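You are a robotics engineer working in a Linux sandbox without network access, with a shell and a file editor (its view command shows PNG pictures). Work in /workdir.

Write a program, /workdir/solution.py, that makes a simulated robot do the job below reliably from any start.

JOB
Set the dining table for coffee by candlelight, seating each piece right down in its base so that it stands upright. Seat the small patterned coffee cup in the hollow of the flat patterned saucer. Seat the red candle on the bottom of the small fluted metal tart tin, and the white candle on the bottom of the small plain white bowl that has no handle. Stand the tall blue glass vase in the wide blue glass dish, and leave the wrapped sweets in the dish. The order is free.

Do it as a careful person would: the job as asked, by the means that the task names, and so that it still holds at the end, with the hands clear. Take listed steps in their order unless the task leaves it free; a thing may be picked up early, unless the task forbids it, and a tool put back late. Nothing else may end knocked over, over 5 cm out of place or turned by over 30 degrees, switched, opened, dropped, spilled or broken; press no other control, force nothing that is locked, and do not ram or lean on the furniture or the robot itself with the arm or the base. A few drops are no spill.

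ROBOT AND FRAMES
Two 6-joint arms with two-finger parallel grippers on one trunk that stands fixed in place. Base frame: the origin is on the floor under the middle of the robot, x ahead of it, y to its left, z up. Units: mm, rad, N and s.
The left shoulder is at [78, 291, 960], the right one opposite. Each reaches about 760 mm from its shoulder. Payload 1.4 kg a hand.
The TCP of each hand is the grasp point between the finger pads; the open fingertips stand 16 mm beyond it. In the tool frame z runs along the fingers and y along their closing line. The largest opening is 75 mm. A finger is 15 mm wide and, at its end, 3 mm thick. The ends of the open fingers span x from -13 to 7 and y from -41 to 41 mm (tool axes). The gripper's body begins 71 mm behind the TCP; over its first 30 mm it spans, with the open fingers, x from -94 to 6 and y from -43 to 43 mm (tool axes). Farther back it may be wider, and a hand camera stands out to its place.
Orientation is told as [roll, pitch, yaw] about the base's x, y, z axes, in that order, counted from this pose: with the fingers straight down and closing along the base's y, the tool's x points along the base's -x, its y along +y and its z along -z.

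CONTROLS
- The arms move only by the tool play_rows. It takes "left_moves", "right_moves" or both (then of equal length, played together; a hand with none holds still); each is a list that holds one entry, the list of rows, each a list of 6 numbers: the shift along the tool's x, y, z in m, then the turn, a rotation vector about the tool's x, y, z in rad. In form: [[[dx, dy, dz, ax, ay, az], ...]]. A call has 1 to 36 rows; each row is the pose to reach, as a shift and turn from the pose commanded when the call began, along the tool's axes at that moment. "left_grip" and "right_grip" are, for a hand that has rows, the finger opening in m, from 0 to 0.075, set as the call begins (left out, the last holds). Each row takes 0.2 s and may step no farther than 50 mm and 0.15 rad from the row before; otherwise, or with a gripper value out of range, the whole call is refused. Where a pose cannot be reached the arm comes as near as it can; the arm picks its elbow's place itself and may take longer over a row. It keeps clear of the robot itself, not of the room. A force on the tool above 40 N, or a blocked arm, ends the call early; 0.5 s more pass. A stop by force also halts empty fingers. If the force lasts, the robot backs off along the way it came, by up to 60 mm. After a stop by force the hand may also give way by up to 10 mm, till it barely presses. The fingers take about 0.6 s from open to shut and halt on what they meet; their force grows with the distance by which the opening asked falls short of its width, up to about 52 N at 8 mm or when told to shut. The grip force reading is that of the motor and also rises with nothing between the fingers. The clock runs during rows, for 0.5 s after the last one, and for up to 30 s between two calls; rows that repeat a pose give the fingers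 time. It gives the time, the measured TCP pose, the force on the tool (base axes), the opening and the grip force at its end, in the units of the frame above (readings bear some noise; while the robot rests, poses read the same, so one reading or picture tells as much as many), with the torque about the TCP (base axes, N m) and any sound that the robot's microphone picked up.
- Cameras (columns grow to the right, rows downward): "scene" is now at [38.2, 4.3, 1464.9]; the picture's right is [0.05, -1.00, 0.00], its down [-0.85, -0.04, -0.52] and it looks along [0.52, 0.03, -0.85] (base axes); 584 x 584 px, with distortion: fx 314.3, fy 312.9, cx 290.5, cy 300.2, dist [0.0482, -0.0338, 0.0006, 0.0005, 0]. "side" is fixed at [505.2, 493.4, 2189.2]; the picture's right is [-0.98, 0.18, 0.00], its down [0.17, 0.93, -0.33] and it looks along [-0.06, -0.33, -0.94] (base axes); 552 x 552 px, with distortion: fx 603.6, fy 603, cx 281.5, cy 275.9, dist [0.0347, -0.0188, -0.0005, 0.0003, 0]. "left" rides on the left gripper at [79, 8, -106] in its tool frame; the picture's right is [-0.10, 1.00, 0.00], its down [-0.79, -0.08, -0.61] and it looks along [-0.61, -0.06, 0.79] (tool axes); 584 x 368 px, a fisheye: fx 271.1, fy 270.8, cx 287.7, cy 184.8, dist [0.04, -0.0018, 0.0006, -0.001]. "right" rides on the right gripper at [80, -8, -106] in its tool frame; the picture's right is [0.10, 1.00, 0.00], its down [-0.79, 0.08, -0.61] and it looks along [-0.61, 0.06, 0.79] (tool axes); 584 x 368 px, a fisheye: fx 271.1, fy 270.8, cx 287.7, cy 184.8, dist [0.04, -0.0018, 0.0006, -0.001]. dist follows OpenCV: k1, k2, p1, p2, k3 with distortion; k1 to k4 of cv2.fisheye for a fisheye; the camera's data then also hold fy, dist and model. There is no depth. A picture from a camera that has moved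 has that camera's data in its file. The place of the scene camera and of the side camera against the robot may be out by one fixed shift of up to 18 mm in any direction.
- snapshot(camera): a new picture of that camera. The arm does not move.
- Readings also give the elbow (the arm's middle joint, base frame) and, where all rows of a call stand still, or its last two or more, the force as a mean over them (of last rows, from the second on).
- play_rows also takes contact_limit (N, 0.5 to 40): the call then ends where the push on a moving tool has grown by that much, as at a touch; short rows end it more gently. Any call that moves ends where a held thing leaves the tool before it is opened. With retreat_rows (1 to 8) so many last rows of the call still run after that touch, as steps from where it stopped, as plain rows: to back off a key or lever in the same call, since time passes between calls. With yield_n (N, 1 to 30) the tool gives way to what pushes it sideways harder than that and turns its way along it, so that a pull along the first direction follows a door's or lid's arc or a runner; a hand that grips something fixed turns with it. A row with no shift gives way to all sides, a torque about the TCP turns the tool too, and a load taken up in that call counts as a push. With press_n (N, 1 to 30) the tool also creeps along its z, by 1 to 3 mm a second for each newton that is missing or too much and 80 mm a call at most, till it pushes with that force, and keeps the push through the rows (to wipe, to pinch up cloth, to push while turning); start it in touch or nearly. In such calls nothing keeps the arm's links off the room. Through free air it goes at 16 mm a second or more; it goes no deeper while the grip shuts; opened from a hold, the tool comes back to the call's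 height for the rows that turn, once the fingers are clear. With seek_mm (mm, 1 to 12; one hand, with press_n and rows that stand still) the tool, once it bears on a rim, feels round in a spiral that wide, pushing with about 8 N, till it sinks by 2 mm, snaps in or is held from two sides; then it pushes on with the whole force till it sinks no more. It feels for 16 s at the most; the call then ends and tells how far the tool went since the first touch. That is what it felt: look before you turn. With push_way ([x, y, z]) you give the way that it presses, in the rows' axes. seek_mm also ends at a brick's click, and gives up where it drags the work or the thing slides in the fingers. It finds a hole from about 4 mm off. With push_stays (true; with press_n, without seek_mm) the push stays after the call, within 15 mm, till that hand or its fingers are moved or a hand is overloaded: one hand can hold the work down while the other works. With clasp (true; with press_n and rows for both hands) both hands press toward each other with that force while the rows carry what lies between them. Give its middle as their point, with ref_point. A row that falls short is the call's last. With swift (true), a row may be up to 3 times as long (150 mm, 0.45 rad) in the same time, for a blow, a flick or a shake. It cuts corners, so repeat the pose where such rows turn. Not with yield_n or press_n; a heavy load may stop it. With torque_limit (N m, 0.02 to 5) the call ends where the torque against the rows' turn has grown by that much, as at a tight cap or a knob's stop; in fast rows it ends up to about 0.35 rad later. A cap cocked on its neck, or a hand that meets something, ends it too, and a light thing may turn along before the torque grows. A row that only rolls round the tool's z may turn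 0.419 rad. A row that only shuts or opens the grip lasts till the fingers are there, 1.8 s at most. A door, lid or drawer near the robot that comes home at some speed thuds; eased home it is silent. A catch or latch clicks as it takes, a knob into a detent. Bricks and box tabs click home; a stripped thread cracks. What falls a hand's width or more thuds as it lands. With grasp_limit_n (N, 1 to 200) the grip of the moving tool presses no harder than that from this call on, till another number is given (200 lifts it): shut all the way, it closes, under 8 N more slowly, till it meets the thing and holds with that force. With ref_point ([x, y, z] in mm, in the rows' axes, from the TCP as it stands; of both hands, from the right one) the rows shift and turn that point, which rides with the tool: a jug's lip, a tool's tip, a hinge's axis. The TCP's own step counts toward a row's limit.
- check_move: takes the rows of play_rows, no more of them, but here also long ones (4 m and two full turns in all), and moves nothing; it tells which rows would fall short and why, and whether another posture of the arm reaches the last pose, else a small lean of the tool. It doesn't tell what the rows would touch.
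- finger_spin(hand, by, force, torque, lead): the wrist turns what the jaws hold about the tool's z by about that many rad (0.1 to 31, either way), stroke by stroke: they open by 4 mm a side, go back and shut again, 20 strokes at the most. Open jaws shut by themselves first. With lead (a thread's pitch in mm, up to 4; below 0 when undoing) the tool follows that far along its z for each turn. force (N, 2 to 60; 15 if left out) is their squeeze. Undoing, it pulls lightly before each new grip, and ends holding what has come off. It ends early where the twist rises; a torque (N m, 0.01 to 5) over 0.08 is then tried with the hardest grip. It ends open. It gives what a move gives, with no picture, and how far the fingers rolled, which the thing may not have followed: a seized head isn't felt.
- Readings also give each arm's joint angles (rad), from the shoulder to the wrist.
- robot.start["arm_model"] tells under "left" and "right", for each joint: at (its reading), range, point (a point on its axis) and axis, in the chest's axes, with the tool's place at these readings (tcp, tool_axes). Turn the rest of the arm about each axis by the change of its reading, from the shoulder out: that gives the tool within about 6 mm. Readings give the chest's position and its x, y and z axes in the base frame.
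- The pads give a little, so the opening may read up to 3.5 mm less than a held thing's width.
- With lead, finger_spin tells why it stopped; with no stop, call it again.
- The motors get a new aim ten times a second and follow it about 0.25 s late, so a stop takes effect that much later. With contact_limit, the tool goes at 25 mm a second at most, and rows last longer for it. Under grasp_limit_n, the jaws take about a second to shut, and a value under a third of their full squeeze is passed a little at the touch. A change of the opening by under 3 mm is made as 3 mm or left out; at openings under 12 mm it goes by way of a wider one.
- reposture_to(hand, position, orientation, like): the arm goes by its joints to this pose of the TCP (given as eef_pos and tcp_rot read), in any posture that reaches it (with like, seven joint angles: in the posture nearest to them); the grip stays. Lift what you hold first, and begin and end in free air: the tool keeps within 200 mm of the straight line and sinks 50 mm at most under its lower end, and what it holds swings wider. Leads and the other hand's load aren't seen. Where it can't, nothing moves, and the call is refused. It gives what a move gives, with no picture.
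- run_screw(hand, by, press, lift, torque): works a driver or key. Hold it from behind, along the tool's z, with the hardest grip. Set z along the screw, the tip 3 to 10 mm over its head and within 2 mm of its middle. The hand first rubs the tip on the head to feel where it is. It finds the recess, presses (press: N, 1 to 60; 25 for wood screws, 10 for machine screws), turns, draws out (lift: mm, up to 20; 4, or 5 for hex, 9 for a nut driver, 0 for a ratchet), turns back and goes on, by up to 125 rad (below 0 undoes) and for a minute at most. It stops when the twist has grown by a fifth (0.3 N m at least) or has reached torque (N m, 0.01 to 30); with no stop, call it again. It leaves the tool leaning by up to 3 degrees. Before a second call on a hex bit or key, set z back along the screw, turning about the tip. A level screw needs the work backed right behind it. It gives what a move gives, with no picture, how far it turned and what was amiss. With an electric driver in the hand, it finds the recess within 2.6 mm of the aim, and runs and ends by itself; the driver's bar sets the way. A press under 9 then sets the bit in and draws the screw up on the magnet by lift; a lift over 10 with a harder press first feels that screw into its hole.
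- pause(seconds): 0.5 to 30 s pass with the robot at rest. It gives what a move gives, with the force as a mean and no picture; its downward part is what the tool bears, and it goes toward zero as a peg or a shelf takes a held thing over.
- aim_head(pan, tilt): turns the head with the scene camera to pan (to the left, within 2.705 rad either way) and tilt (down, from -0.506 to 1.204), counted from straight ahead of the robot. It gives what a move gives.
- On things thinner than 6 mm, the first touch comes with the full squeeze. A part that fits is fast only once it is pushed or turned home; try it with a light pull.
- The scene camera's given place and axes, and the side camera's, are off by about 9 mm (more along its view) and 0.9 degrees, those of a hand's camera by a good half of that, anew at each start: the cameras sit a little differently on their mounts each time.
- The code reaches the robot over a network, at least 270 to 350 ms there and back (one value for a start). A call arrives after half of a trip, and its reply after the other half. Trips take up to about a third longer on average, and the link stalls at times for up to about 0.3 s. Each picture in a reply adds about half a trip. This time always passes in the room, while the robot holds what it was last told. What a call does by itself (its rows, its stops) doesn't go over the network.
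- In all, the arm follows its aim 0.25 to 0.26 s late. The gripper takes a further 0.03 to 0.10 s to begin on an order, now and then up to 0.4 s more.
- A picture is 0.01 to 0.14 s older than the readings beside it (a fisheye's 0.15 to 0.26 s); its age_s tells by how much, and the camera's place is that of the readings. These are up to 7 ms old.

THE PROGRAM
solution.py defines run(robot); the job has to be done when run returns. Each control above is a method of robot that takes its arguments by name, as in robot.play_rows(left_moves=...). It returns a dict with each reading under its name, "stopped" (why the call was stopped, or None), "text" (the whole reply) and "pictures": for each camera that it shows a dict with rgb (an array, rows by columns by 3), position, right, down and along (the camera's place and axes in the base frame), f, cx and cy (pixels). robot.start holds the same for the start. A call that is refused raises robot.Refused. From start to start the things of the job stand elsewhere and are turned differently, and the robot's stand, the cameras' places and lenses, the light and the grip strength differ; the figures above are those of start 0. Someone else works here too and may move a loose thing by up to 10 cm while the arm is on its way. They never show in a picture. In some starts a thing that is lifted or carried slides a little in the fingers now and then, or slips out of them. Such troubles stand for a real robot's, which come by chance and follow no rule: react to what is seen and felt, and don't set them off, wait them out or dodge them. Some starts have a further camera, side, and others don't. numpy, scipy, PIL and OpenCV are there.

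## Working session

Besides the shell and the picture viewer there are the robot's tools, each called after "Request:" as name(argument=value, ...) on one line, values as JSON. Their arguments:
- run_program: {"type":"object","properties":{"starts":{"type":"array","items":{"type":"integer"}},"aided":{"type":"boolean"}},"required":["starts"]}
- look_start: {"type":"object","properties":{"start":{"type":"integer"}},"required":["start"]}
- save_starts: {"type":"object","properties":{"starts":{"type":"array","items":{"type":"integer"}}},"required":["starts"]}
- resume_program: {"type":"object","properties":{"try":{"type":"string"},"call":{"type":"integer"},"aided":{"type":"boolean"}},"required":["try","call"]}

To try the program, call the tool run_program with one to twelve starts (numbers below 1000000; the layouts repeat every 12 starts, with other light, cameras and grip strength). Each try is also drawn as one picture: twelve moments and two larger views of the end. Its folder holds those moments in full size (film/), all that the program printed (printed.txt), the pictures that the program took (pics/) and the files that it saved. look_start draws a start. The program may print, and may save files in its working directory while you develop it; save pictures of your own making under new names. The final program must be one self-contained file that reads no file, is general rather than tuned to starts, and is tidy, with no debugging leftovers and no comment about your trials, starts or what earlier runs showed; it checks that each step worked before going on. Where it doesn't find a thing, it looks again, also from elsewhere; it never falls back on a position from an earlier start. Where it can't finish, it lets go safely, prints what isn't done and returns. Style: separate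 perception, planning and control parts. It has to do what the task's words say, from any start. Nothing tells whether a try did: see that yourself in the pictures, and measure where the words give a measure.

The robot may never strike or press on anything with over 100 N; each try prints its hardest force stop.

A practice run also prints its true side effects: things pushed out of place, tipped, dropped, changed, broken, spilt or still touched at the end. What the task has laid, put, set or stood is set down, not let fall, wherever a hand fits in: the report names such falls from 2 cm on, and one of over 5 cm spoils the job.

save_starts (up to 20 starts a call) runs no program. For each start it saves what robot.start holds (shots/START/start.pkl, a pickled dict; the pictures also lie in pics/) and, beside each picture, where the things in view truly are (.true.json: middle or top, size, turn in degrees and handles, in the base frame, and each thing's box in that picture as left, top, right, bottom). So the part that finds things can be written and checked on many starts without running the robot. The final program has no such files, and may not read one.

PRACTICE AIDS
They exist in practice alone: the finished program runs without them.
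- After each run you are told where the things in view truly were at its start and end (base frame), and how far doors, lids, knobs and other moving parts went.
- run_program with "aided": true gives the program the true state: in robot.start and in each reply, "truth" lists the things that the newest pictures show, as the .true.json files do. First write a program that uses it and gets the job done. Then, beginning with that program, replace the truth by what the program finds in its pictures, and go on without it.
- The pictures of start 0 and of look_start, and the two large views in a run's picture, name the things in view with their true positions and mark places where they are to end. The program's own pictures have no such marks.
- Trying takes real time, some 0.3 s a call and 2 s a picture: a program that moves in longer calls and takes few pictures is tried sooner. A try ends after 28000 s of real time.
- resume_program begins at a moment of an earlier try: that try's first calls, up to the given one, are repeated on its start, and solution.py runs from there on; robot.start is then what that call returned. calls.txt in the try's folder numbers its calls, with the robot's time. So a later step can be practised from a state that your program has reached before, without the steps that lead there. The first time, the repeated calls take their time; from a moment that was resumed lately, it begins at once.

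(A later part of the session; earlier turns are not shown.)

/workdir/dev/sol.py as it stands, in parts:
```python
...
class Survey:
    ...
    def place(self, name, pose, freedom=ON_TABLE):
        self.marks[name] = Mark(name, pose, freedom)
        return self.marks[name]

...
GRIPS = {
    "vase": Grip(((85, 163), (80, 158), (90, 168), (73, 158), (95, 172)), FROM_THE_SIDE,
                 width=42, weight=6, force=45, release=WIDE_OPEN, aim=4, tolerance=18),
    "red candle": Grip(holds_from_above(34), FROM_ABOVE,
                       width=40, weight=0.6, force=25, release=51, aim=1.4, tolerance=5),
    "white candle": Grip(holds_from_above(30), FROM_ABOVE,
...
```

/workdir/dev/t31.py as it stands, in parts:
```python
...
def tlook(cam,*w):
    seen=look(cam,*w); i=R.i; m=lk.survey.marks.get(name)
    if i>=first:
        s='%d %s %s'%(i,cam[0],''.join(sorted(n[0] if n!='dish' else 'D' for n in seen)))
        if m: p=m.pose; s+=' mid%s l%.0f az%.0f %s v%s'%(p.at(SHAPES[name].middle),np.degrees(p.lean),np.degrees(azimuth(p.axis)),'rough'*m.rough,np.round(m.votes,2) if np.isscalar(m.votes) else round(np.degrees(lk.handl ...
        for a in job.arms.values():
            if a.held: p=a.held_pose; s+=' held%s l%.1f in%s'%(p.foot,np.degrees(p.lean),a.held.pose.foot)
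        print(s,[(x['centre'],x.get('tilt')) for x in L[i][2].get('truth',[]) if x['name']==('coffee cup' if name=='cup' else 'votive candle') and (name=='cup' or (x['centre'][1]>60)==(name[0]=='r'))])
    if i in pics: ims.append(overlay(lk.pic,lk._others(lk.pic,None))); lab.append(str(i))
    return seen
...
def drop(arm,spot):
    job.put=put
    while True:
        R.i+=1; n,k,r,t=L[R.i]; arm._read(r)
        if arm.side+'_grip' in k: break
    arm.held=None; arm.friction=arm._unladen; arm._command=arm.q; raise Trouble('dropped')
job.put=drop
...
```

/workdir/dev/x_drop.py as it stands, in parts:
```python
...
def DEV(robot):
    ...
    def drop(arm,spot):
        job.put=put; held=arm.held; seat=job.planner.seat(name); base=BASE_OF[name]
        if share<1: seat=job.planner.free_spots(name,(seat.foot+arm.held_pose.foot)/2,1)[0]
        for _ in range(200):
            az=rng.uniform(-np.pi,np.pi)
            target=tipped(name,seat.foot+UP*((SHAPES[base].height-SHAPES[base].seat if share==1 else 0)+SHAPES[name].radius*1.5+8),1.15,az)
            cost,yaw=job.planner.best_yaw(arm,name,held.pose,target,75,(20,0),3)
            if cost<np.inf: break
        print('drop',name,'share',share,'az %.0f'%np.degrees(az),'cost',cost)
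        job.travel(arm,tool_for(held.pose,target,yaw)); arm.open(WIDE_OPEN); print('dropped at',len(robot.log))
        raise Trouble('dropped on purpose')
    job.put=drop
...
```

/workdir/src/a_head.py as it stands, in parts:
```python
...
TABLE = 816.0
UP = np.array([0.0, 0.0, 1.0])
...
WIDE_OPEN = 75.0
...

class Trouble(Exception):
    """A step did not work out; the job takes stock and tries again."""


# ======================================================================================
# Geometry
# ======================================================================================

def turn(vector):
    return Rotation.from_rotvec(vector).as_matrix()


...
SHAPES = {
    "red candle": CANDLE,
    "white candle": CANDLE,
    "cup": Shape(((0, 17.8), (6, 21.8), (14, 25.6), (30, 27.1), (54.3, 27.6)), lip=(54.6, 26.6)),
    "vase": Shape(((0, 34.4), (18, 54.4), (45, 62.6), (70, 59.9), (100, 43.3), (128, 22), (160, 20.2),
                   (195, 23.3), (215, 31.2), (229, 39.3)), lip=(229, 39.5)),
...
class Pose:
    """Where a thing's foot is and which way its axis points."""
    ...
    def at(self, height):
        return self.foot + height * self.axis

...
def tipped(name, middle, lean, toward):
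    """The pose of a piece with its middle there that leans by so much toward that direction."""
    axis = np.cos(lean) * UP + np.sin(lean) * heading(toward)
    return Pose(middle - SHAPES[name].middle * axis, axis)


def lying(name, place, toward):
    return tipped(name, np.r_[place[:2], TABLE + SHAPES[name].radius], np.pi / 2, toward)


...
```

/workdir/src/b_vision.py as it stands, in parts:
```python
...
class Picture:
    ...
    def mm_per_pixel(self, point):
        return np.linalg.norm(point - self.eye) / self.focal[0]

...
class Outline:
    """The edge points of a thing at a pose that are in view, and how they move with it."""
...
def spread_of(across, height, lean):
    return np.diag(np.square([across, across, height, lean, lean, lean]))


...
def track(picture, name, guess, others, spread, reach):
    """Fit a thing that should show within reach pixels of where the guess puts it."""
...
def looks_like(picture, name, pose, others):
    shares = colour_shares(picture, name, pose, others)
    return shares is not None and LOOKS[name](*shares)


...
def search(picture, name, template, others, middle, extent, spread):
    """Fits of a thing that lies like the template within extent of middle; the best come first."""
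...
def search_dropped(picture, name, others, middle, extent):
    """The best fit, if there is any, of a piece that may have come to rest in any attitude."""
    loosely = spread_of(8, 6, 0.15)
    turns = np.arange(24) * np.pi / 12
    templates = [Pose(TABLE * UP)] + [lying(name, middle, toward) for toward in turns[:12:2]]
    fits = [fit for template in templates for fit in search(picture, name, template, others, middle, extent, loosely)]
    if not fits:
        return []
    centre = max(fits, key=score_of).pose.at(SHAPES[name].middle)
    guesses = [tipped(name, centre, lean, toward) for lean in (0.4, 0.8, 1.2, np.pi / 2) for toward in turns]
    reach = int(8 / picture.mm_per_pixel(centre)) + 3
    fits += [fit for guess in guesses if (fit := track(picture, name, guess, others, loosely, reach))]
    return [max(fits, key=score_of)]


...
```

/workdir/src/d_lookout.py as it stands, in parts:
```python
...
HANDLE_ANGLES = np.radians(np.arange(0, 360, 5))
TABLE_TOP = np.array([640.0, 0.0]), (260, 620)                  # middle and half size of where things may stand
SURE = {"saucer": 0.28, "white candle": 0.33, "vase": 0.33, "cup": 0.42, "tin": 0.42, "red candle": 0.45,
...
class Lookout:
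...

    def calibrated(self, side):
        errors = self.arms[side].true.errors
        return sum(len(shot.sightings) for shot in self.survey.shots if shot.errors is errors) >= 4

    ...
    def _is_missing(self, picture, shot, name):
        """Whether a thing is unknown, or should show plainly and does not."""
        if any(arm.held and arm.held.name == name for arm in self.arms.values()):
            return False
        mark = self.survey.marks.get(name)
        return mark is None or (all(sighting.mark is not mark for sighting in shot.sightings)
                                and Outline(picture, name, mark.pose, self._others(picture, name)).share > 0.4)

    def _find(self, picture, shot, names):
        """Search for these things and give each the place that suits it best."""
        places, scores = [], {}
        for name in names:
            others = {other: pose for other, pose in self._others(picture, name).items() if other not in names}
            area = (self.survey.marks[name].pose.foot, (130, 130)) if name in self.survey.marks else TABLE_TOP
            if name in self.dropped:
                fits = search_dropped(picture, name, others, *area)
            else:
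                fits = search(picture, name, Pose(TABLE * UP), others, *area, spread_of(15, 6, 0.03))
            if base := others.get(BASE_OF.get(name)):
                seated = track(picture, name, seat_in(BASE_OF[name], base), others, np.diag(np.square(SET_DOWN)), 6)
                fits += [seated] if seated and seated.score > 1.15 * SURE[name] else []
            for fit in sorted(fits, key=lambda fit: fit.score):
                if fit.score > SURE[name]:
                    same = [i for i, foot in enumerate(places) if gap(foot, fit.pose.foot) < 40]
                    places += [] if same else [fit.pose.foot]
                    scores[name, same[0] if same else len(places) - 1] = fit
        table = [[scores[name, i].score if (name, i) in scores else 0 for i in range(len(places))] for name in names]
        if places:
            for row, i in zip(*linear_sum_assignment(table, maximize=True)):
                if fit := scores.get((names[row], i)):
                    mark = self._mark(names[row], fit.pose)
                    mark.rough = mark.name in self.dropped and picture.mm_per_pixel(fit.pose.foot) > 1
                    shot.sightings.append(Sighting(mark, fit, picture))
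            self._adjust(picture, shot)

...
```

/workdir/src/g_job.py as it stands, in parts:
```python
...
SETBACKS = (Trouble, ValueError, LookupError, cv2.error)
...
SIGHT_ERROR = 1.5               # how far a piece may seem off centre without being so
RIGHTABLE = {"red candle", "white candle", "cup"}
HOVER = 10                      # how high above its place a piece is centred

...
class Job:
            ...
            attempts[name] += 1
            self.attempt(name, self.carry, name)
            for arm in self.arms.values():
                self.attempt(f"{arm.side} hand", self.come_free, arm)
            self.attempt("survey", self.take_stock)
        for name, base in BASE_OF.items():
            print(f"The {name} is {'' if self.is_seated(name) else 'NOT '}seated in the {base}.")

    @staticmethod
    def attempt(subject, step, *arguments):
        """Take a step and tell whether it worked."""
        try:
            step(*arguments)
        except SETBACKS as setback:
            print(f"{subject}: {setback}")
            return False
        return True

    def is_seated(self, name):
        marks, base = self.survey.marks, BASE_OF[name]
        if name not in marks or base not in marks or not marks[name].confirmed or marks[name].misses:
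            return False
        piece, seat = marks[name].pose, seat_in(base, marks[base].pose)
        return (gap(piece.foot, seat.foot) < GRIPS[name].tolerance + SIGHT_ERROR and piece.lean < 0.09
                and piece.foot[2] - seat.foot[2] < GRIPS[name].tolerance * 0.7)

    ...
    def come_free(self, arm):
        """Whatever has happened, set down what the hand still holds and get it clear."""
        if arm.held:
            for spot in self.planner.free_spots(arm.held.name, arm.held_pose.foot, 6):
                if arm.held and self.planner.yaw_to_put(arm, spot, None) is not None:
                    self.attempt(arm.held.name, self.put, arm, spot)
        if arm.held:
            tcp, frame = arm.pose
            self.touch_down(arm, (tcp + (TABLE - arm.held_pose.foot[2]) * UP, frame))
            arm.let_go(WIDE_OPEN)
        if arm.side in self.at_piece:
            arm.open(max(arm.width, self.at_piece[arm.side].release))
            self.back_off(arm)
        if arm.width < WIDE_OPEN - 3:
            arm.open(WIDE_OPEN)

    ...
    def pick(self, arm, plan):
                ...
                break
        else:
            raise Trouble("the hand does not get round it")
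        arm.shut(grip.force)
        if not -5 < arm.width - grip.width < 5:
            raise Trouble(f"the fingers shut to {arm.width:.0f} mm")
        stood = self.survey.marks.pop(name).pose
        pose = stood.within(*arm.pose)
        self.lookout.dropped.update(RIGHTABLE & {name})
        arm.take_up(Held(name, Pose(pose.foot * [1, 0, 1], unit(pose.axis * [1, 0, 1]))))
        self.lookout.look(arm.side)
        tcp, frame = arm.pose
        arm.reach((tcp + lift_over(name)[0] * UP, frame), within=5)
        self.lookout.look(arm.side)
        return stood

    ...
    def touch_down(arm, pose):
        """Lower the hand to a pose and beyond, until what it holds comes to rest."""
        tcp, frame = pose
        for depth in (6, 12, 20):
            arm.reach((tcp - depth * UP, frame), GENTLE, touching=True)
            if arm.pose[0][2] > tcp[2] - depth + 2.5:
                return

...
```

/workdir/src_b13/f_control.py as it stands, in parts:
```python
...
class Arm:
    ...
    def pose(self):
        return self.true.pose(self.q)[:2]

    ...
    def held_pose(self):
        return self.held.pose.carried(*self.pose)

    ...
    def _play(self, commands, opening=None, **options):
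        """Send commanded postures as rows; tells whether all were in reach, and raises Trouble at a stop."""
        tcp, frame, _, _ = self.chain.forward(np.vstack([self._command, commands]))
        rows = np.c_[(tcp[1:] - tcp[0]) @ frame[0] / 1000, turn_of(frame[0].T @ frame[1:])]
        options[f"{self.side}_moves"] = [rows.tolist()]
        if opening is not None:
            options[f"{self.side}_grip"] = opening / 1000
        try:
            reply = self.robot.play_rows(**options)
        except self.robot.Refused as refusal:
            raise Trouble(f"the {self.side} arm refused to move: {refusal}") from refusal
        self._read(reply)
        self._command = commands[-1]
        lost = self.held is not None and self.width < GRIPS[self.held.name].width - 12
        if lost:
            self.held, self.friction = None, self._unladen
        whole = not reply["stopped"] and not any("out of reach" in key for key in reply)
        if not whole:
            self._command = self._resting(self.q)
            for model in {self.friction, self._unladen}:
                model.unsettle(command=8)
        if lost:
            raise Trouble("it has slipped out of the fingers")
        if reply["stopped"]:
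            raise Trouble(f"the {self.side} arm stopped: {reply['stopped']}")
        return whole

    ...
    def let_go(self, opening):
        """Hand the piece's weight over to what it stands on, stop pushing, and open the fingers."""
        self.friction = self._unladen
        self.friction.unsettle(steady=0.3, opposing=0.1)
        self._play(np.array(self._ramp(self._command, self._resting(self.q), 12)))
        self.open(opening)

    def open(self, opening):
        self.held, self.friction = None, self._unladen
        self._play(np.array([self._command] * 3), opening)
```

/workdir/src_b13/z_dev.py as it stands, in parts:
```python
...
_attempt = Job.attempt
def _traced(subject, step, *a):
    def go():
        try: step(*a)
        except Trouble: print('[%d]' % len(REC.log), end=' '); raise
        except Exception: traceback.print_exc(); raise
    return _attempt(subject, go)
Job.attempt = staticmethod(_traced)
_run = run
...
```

View /workdir/view/a.png

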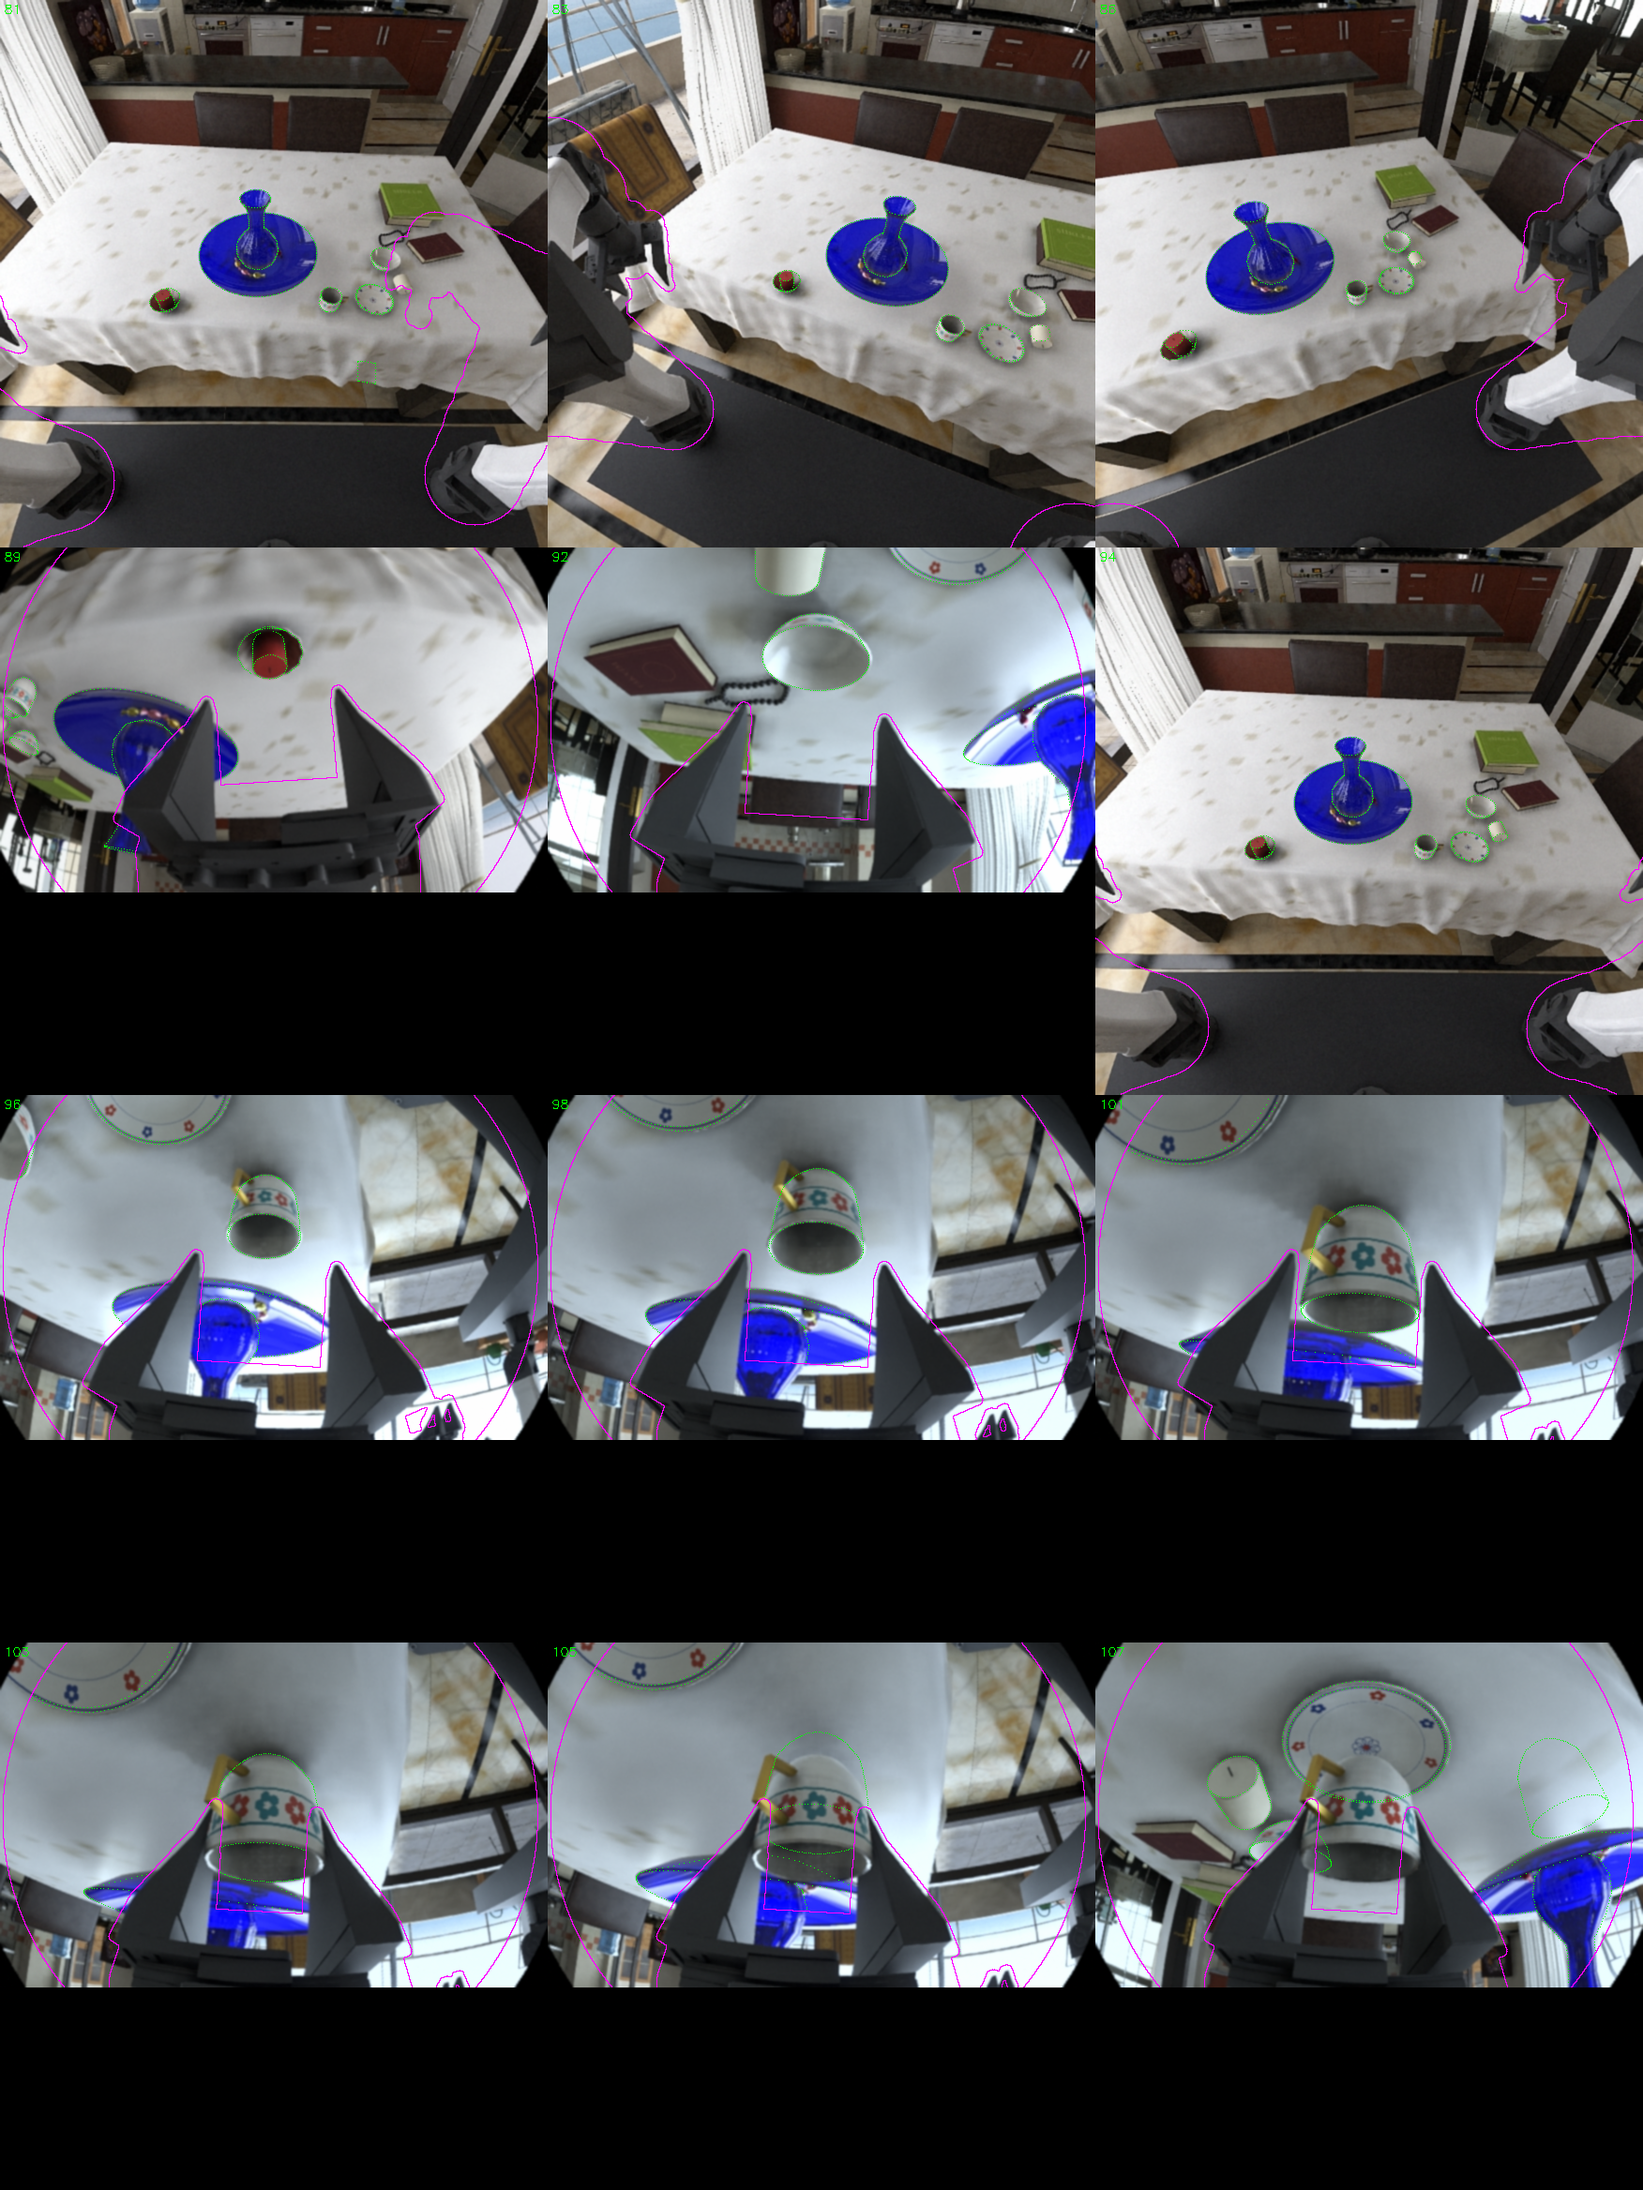

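```bash
cd /workdir/dev; export OMP_NUM_THREADS=1; sed -i "s/'rough'\*m.rough/'rough'*int(m.rough)/" t31.py; python3 t31.py 014_start72 cup 26 58 30 32 34 54 56 58
```

```text
cup: dropped
28 s Dbcrstvw mid[ 523.9 -184.4  845.2] l88 az-113 rough v135 [([511.0, -188.0, 845.0], 86)]
30 r Dbcstvw mid[367.1  22.  845.7] l93 az-1 rough v230 [([511.0, -188.0, 845.0], 86)]
32 r bcs mid[228.   53.  845.6] l30 az91 rough v100 [([511.0, -188.0, 845.0], 86)]
34 r sw mid[228.   52.9 845.6] l30 az91 rough v100 [([511.0, -188.0, 845.0], 86)]
cup: it does not show how it lies
36 s Dbcrstvw mid[192.6 129.3 843.7] l99 az-179 rough v150 [([511.0, -188.0, 845.0], 86)]
38 l Dct mid[190.5  14.6 828.5] l50 az-170 rough v70 [([511.0, -188.0, 845.0], 86)]
40 l crsv mid[204.   26.9 845.6] l63 az1  v0 [([511.0, -188.0, 845.0], 86)]
42 l Dbcw mid[254.2  29.8 842. ] l97 az-180 rough v30 [([511.0, -188.0, 845.0], 86)]
cup: it does not show how it lies
44 s Dbrstvw mid[253.9  29.5 842. ] l97 az-180 rough v30 [([511.0, -188.0, 845.0], 86)]
46 l Dc mid[189.4  50.7 834.9] l90 az1  v265 [([511.0, -188.0, 845.0], 86)]
48 l crtvw mid[193.7  54.5 839. ] l84 az1  v210 [([511.0, -188.0, 845.0], 86)]
50 l bcw mid[310.4 -60.2 844.2] l94 az180 rough v165 [([511.0, -188.0, 845.0], 86)]
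cup: it does not show how it lies
52 s Dbcrstvw mid[ 523.2 -189.1  842.7] l88 az-113 rough v135 [([511.0, -188.0, 845.0], 86)]
54 r Dbcsvw mid[ 522.5 -191.5  842.6] l87 az-117  v130 [([511.0, -188.0, 845.0], 86)]
56 r bcs mid[ 524.5 -190.9  840.4] l85 az-115  v135 [([511.0, -188.0, 845.0], 86)]
58 r Dcsw mid[ 523.8 -191.1  840.9] l86 az-115  v130 [([511.0, -188.0, 845.0], 86)]
cup: no hand can take it to its base
end
```

View /workdir/view/a.png

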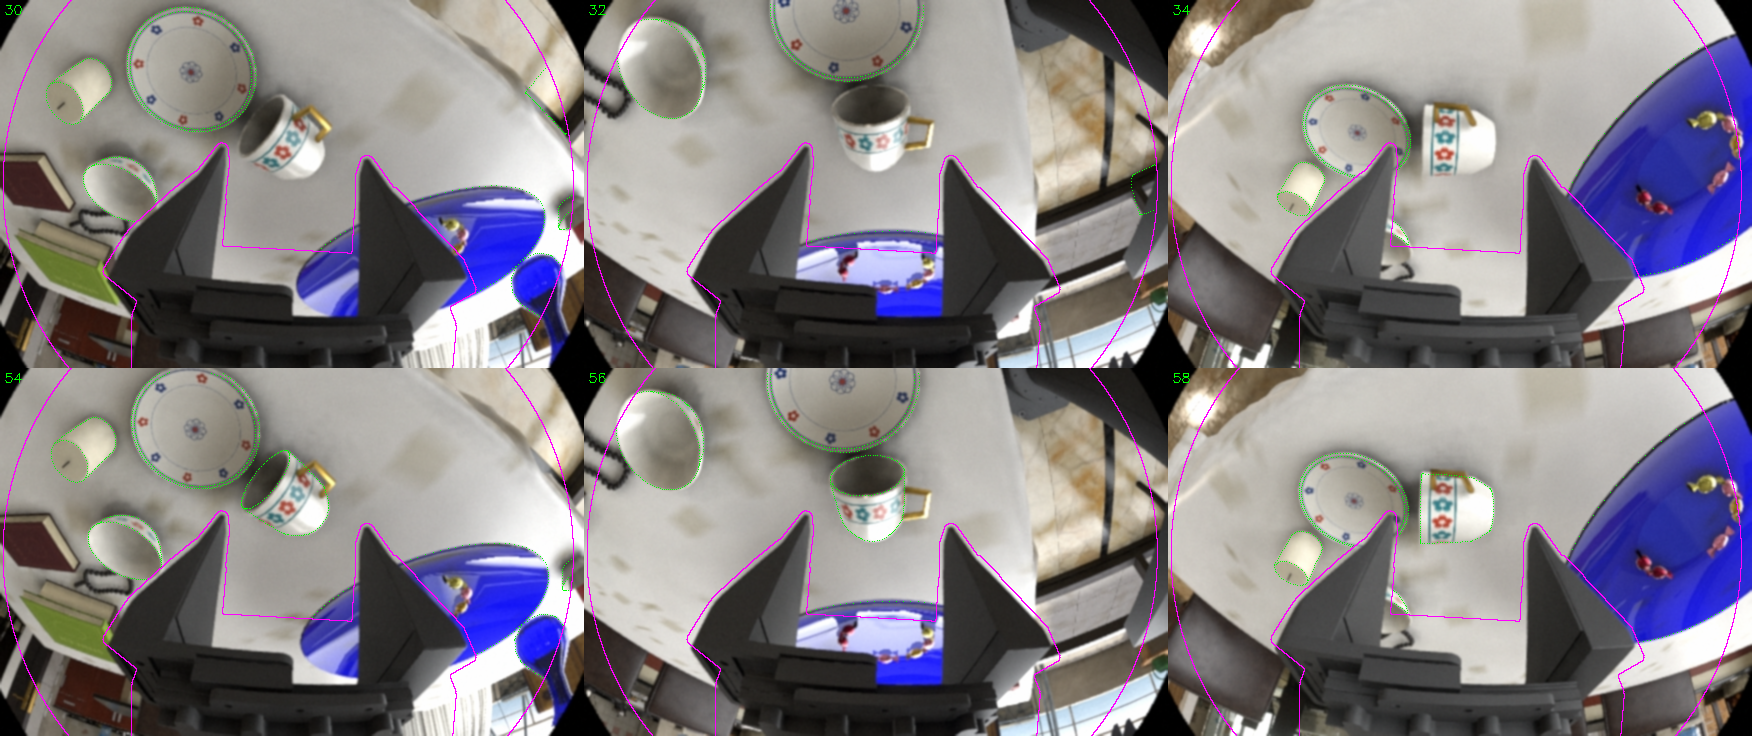

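```bash
cd /workdir/dev; export OMP_NUM_THREADS=1; python3 t31.py 014_start73 "red candle" 26 52 28 33 35 37 39 44 | cut -c1-150; cp ../view/a.png ../view/b.png;  python3 t31.py 014_start80 "white candle" 26 34 29 31 33| cut -c1-150; python3 - <<'EOF'
import cv2,numpy as np
a=cv2.imread('/workdir/view/a.png'); b=cv2.imread('/workdir/view/b.png')
cv2.imwrite('/workdir/view/a.png',np.vstack([b,a]))
EOF
```

```text
red candle: dropped
28 s Dbcstvw [([532.0, 334.0, 843.0], 82)]
30 s Dbcrstv mid[ 704.2 -480.6  837.9] l45 az-74 rough v0.0 [([532.0, 334.0, 843.0], 82)]
33 r  mid[ 704.1 -480.6  837.8] l45 az-74 rough v0.0 [([532.0, 334.0, 843.0], 82)]
35 r bv [([532.0, 334.0, 843.0], 82)]
37 r  [([532.0, 334.0, 843.0], 82)]
red candle: it does not show how it lies
39 s Dbcstvw [([532.0, 334.0, 843.0], 82)]
41 s Dbcstv [([532.0, 334.0, 843.0], 82)]
44 s Dbcrstvw mid[511.9 329.1 845.6] l84 az115 rough v0.0 [([532.0, 334.0, 843.0], 82)]
47 l Drt mid[521.8 334.2 840.5] l79 az114  v0.22 [([532.0, 334.0, 843.0], 82)]
49 l Drt mid[519.5 333.8 844.4] l80 az113  v0.22 [([532.0, 334.0, 843.0], 82)]
51 l crtw mid[520.3 333.9 843.7] l80 az113  v0.41 [([532.0, 334.0, 843.0], 82)]
end
white candle: dropped
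27 s Dbcrstvw mid[ 619.6 -392.3  834.9] l86 az111 rough v0.0 [([616.0, -399.0, 836.0], 90)]
29 r Dbcsw mid[ 618.1 -392.1  833.9] l88 az110  v0.18 [([616.0, -399.0, 836.0], 90)]
31 r Dbcrstvw mid[ 617.2 -392.6  835. ] l91 az107  v0.34 [([616.0, -399.0, 836.0], 90)]
33 r bw mid[ 616.9 -392.8  835.3] l90 az109  v0.58 [([616.0, -399.0, 836.0], 90)]
white candle: no hand can take it to its base
end
```

View /workdir/view/a.png

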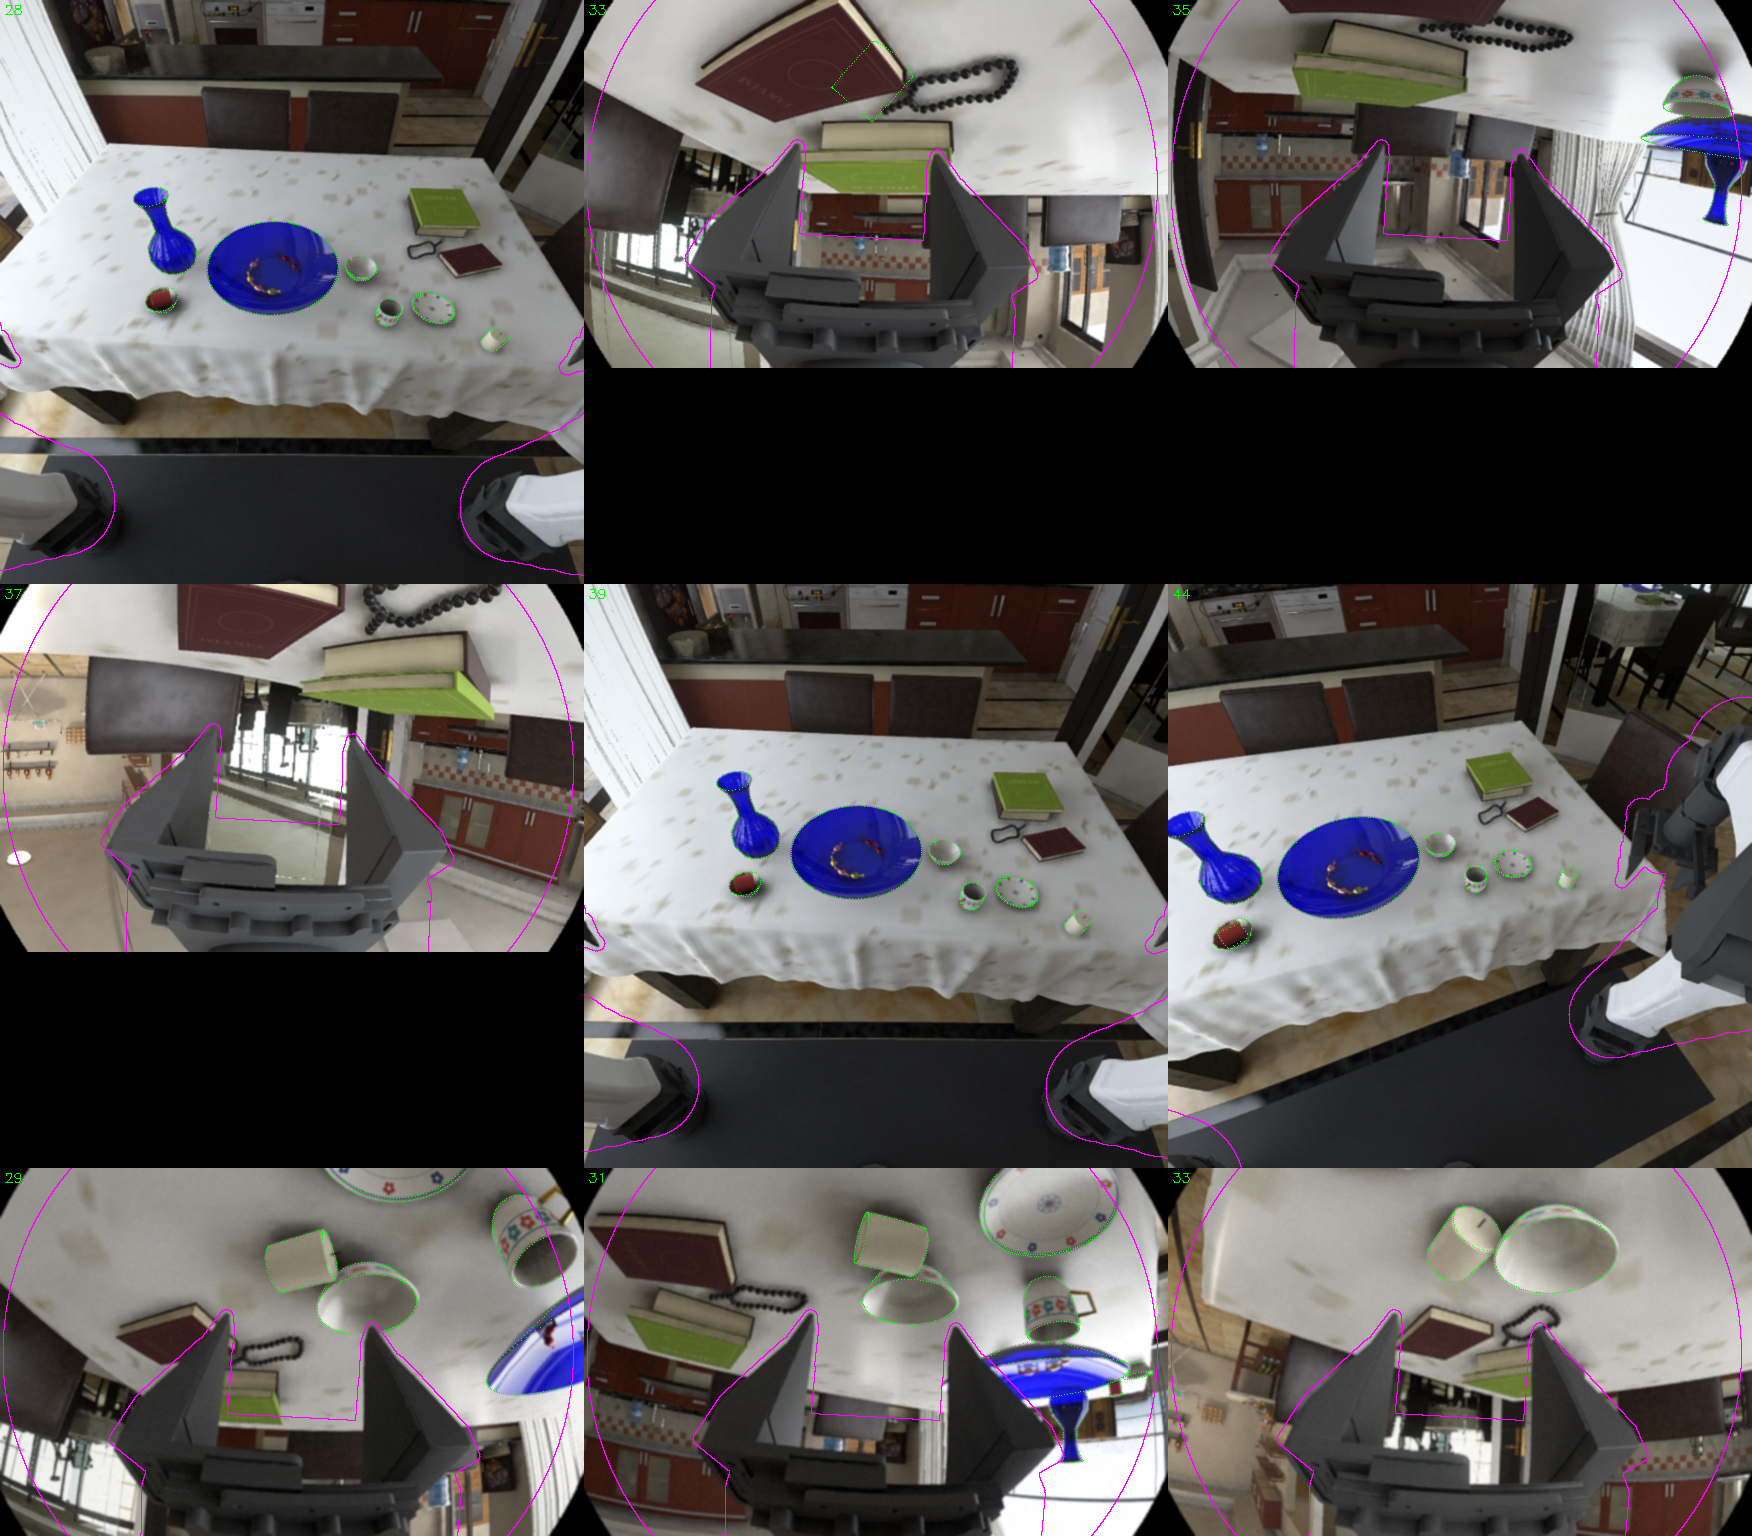

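```bash
cd /workdir; python3 - <<'EOF'
def sub(p,a,b):
    s=open(p).read(); assert s.count(a)==1,(p,a,s.count(a)); open(p,'w').write(s.replace(a,b))
sub('src/a_head.py','''class Trouble(Exception):
    """A step did not work out; the job takes stock and tries again."""
''','''class Trouble(Exception):
    """A step did not work out; the job takes stock and tries again."""


class Slip(Trouble):
    """A piece has left the fingers."""

    def __init__(self, name, place):
        super().__init__("it has slipped out of the fingers")
        self.name, self.place = name, place
''')
sub('src/b_vision.py','''    loosely = spread_of(8, 6, 0.15)
    turns = np.arange(24) * np.pi / 12
    templates = [Pose(TABLE * UP)] + [lying(name, middle, toward) for toward in turns[:12:2]]
    fits = [fit for template in templates for fit in search(picture, name, template, others, middle, extent, loosely)]
    if not fits:
        return []
    centre = max(fits, key=score_of).pose.at(SHAPES[name].middle)
    guesses = [tipped(name, centre, lean, toward) for lean in (0.4, 0.8, 1.2, np.pi / 2) for toward in turns]
    reach = int(8 / picture.mm_per_pixel(centre)) + 3
    fits += [fit for guess in guesses if (fit := track(picture, name, guess, others, loosely, reach))]
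    return [max(fits, key=score_of)]
''','''    loosely, turns = spread_of(8, 6, 0.15), np.arange(24) * np.pi / 12

    def best_of(fits):
        for fit in sorted(filter(None, fits), key=score_of, reverse=True):
            if Outline(picture, name, fit.pose, {}).share > 0.8 and looks_like(picture, name, fit.pose, others):
                return [fit]
        return []

    templates = [Pose(TABLE * UP)] + [lying(name, middle, toward) for toward in turns[::3]]
    fits = best_of(fit for pose in templates for fit in search(picture, name, pose, others, middle, extent, loosely))
    for centre in [middle] + [fit.pose.at(SHAPES[name].middle) for fit in fits]:
        reach = int(15 / picture.mm_per_pixel(centre)) + 2
        fits += [track(picture, name, tipped(name, centre, lean, toward), others, loosely, reach)
                 for lean in (0.4, 0.8, 1.2, np.pi / 2) for toward in turns]
    return best_of(fits)
''')
sub('src/d_lookout.py','''TABLE_TOP = np.array([640.0, 0.0]), (260, 620)                  # middle and half size of where things may stand''',
'''TABLE_TOP = np.array([640, 0, TABLE + 20]), (260, 620)          # middle and half size of where things may stand
RIGHTABLE = {"red candle", "white candle", "cup"}''')
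sub('src/d_lookout.py','''            area = (self.survey.marks[name].pose.foot, (130, 130)) if name in self.survey.marks else TABLE_TOP
''','''            mark = self.survey.marks.get(name)
            area = (mark.pose.at(SHAPES[name].middle), (130, 130)) if mark else TABLE_TOP
''')
sub('src/d_lookout.py','''    def calibrated(self, side):''','''    def note_dropped(self, name, place):
        """A piece is to be looked for below this place, and it may not be standing."""
        self.survey.place(name, Pose(np.r_[place[:2], TABLE])).rough = True
        self.dropped.update(RIGHTABLE & {name})

    def calibrated(self, side):''')
sub('src/f_control.py','''        lost = self.held is not None and self.width < GRIPS[self.held.name].width - 12
        if lost:
''','''        lost = self.held if self.held and self.width < GRIPS[self.held.name].width - 12 else None
        if lost:
''')
sub('src/f_control.py','''            raise Trouble("it has slipped out of the fingers")''','''            raise Slip(lost.name, self.pose[0])''')
sub('src/g_job.py','''RIGHTABLE = {"red candle", "white candle", "cup"}
''','')
sub('src/g_job.py','''    @staticmethod
    def attempt(subject, step, *arguments):
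        """Take a step and tell whether it worked."""
        try:
            step(*arguments)
        except SETBACKS as setback:
            print(f"{subject}: {setback}")
            return False
        return True
''','''    def attempt(self, subject, step, *arguments):
        """Take a step; if it doesn't work out, say so and go on."""
        try:
            step(*arguments)
        except SETBACKS as setback:
            print(f"{subject}: {setback}")
            if isinstance(setback, Slip):
                self.lookout.note_dropped(setback.name, setback.place)
''')
sub('src/g_job.py','''        self.lookout.dropped.update(RIGHTABLE & {name})
        arm.take_up''','''        arm.take_up''')
sub('src/g_job.py','''            self.touch_down(arm, (tcp + (TABLE - arm.held_pose.foot[2]) * UP, frame))
            arm.let_go(WIDE_OPEN)
''','''            self.touch_down(arm, (tcp + (TABLE - arm.held_pose.foot[2]) * UP, frame))
            self.lookout.note_dropped(arm.held.name, tcp)
            arm.let_go(WIDE_OPEN)
''')
sub('src/z_dev.py','''def _traced(subject, step, *a):''','''def _traced(self, subject, step, *a):''')
sub('src/z_dev.py','''return _attempt(subject, go)
Job.attempt = staticmethod(_traced)''','''return _attempt(self, subject, go)
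Job.attempt = _traced''')
sub('dev/x_drop.py',"raise Trouble('dropped on purpose')","raise Slip(name,arm.pose[0])")
sub('dev/t31.py',"raise Trouble('dropped')","raise Slip(name,arm.pose[0])")
EOF
cd dev; export OMP_NUM_THREADS=1; python3 t31.py 014_start73 "red candle" 26 52 | cut -c1-150;  python3 t31.py 014_start72 cup 26 58 | cut -c1-150
```

```text
red candle: it has slipped out of the fingers
28 s Dbcstvw mid[519.7 341.  838.1] l0 az0 rough v0.0 [([532.0, 334.0, 843.0], 82)]
diverged at 29: play_rows vs aim_head odule_as_main>_run_code>DEV>_traced>attempt>go>carry>look_for>aim_head
cup: it has slipped out of the fingers
28 s Dbcrstvw mid[ 527.4 -185.9  840.5] l88 az-113 rough v135 [([511.0, -188.0, 845.0], 86)]
30 r Dbcstvw mid[ 526.  -186.2  838. ] l86 az-113  v135 [([511.0, -188.0, 845.0], 86)]
32 r bcs mid[ 524.2 -185.4  839.8] l86 az-114  v140 [([511.0, -188.0, 845.0], 86)]
34 r csw mid[ 523.4 -186.1  841.5] l86 az-114  v135 [([511.0, -188.0, 845.0], 86)]
cup: no hand can take it to its base
36 s Dbcrstvw mid[ 523.5 -185.9  841.2] l86 az-114  v135 [([511.0, -188.0, 845.0], 86)]
diverged at 38: snapshot vs snapshot run_module_as_main>_run_code>DEV>_traced>attempt>go>carry>examine>look
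```

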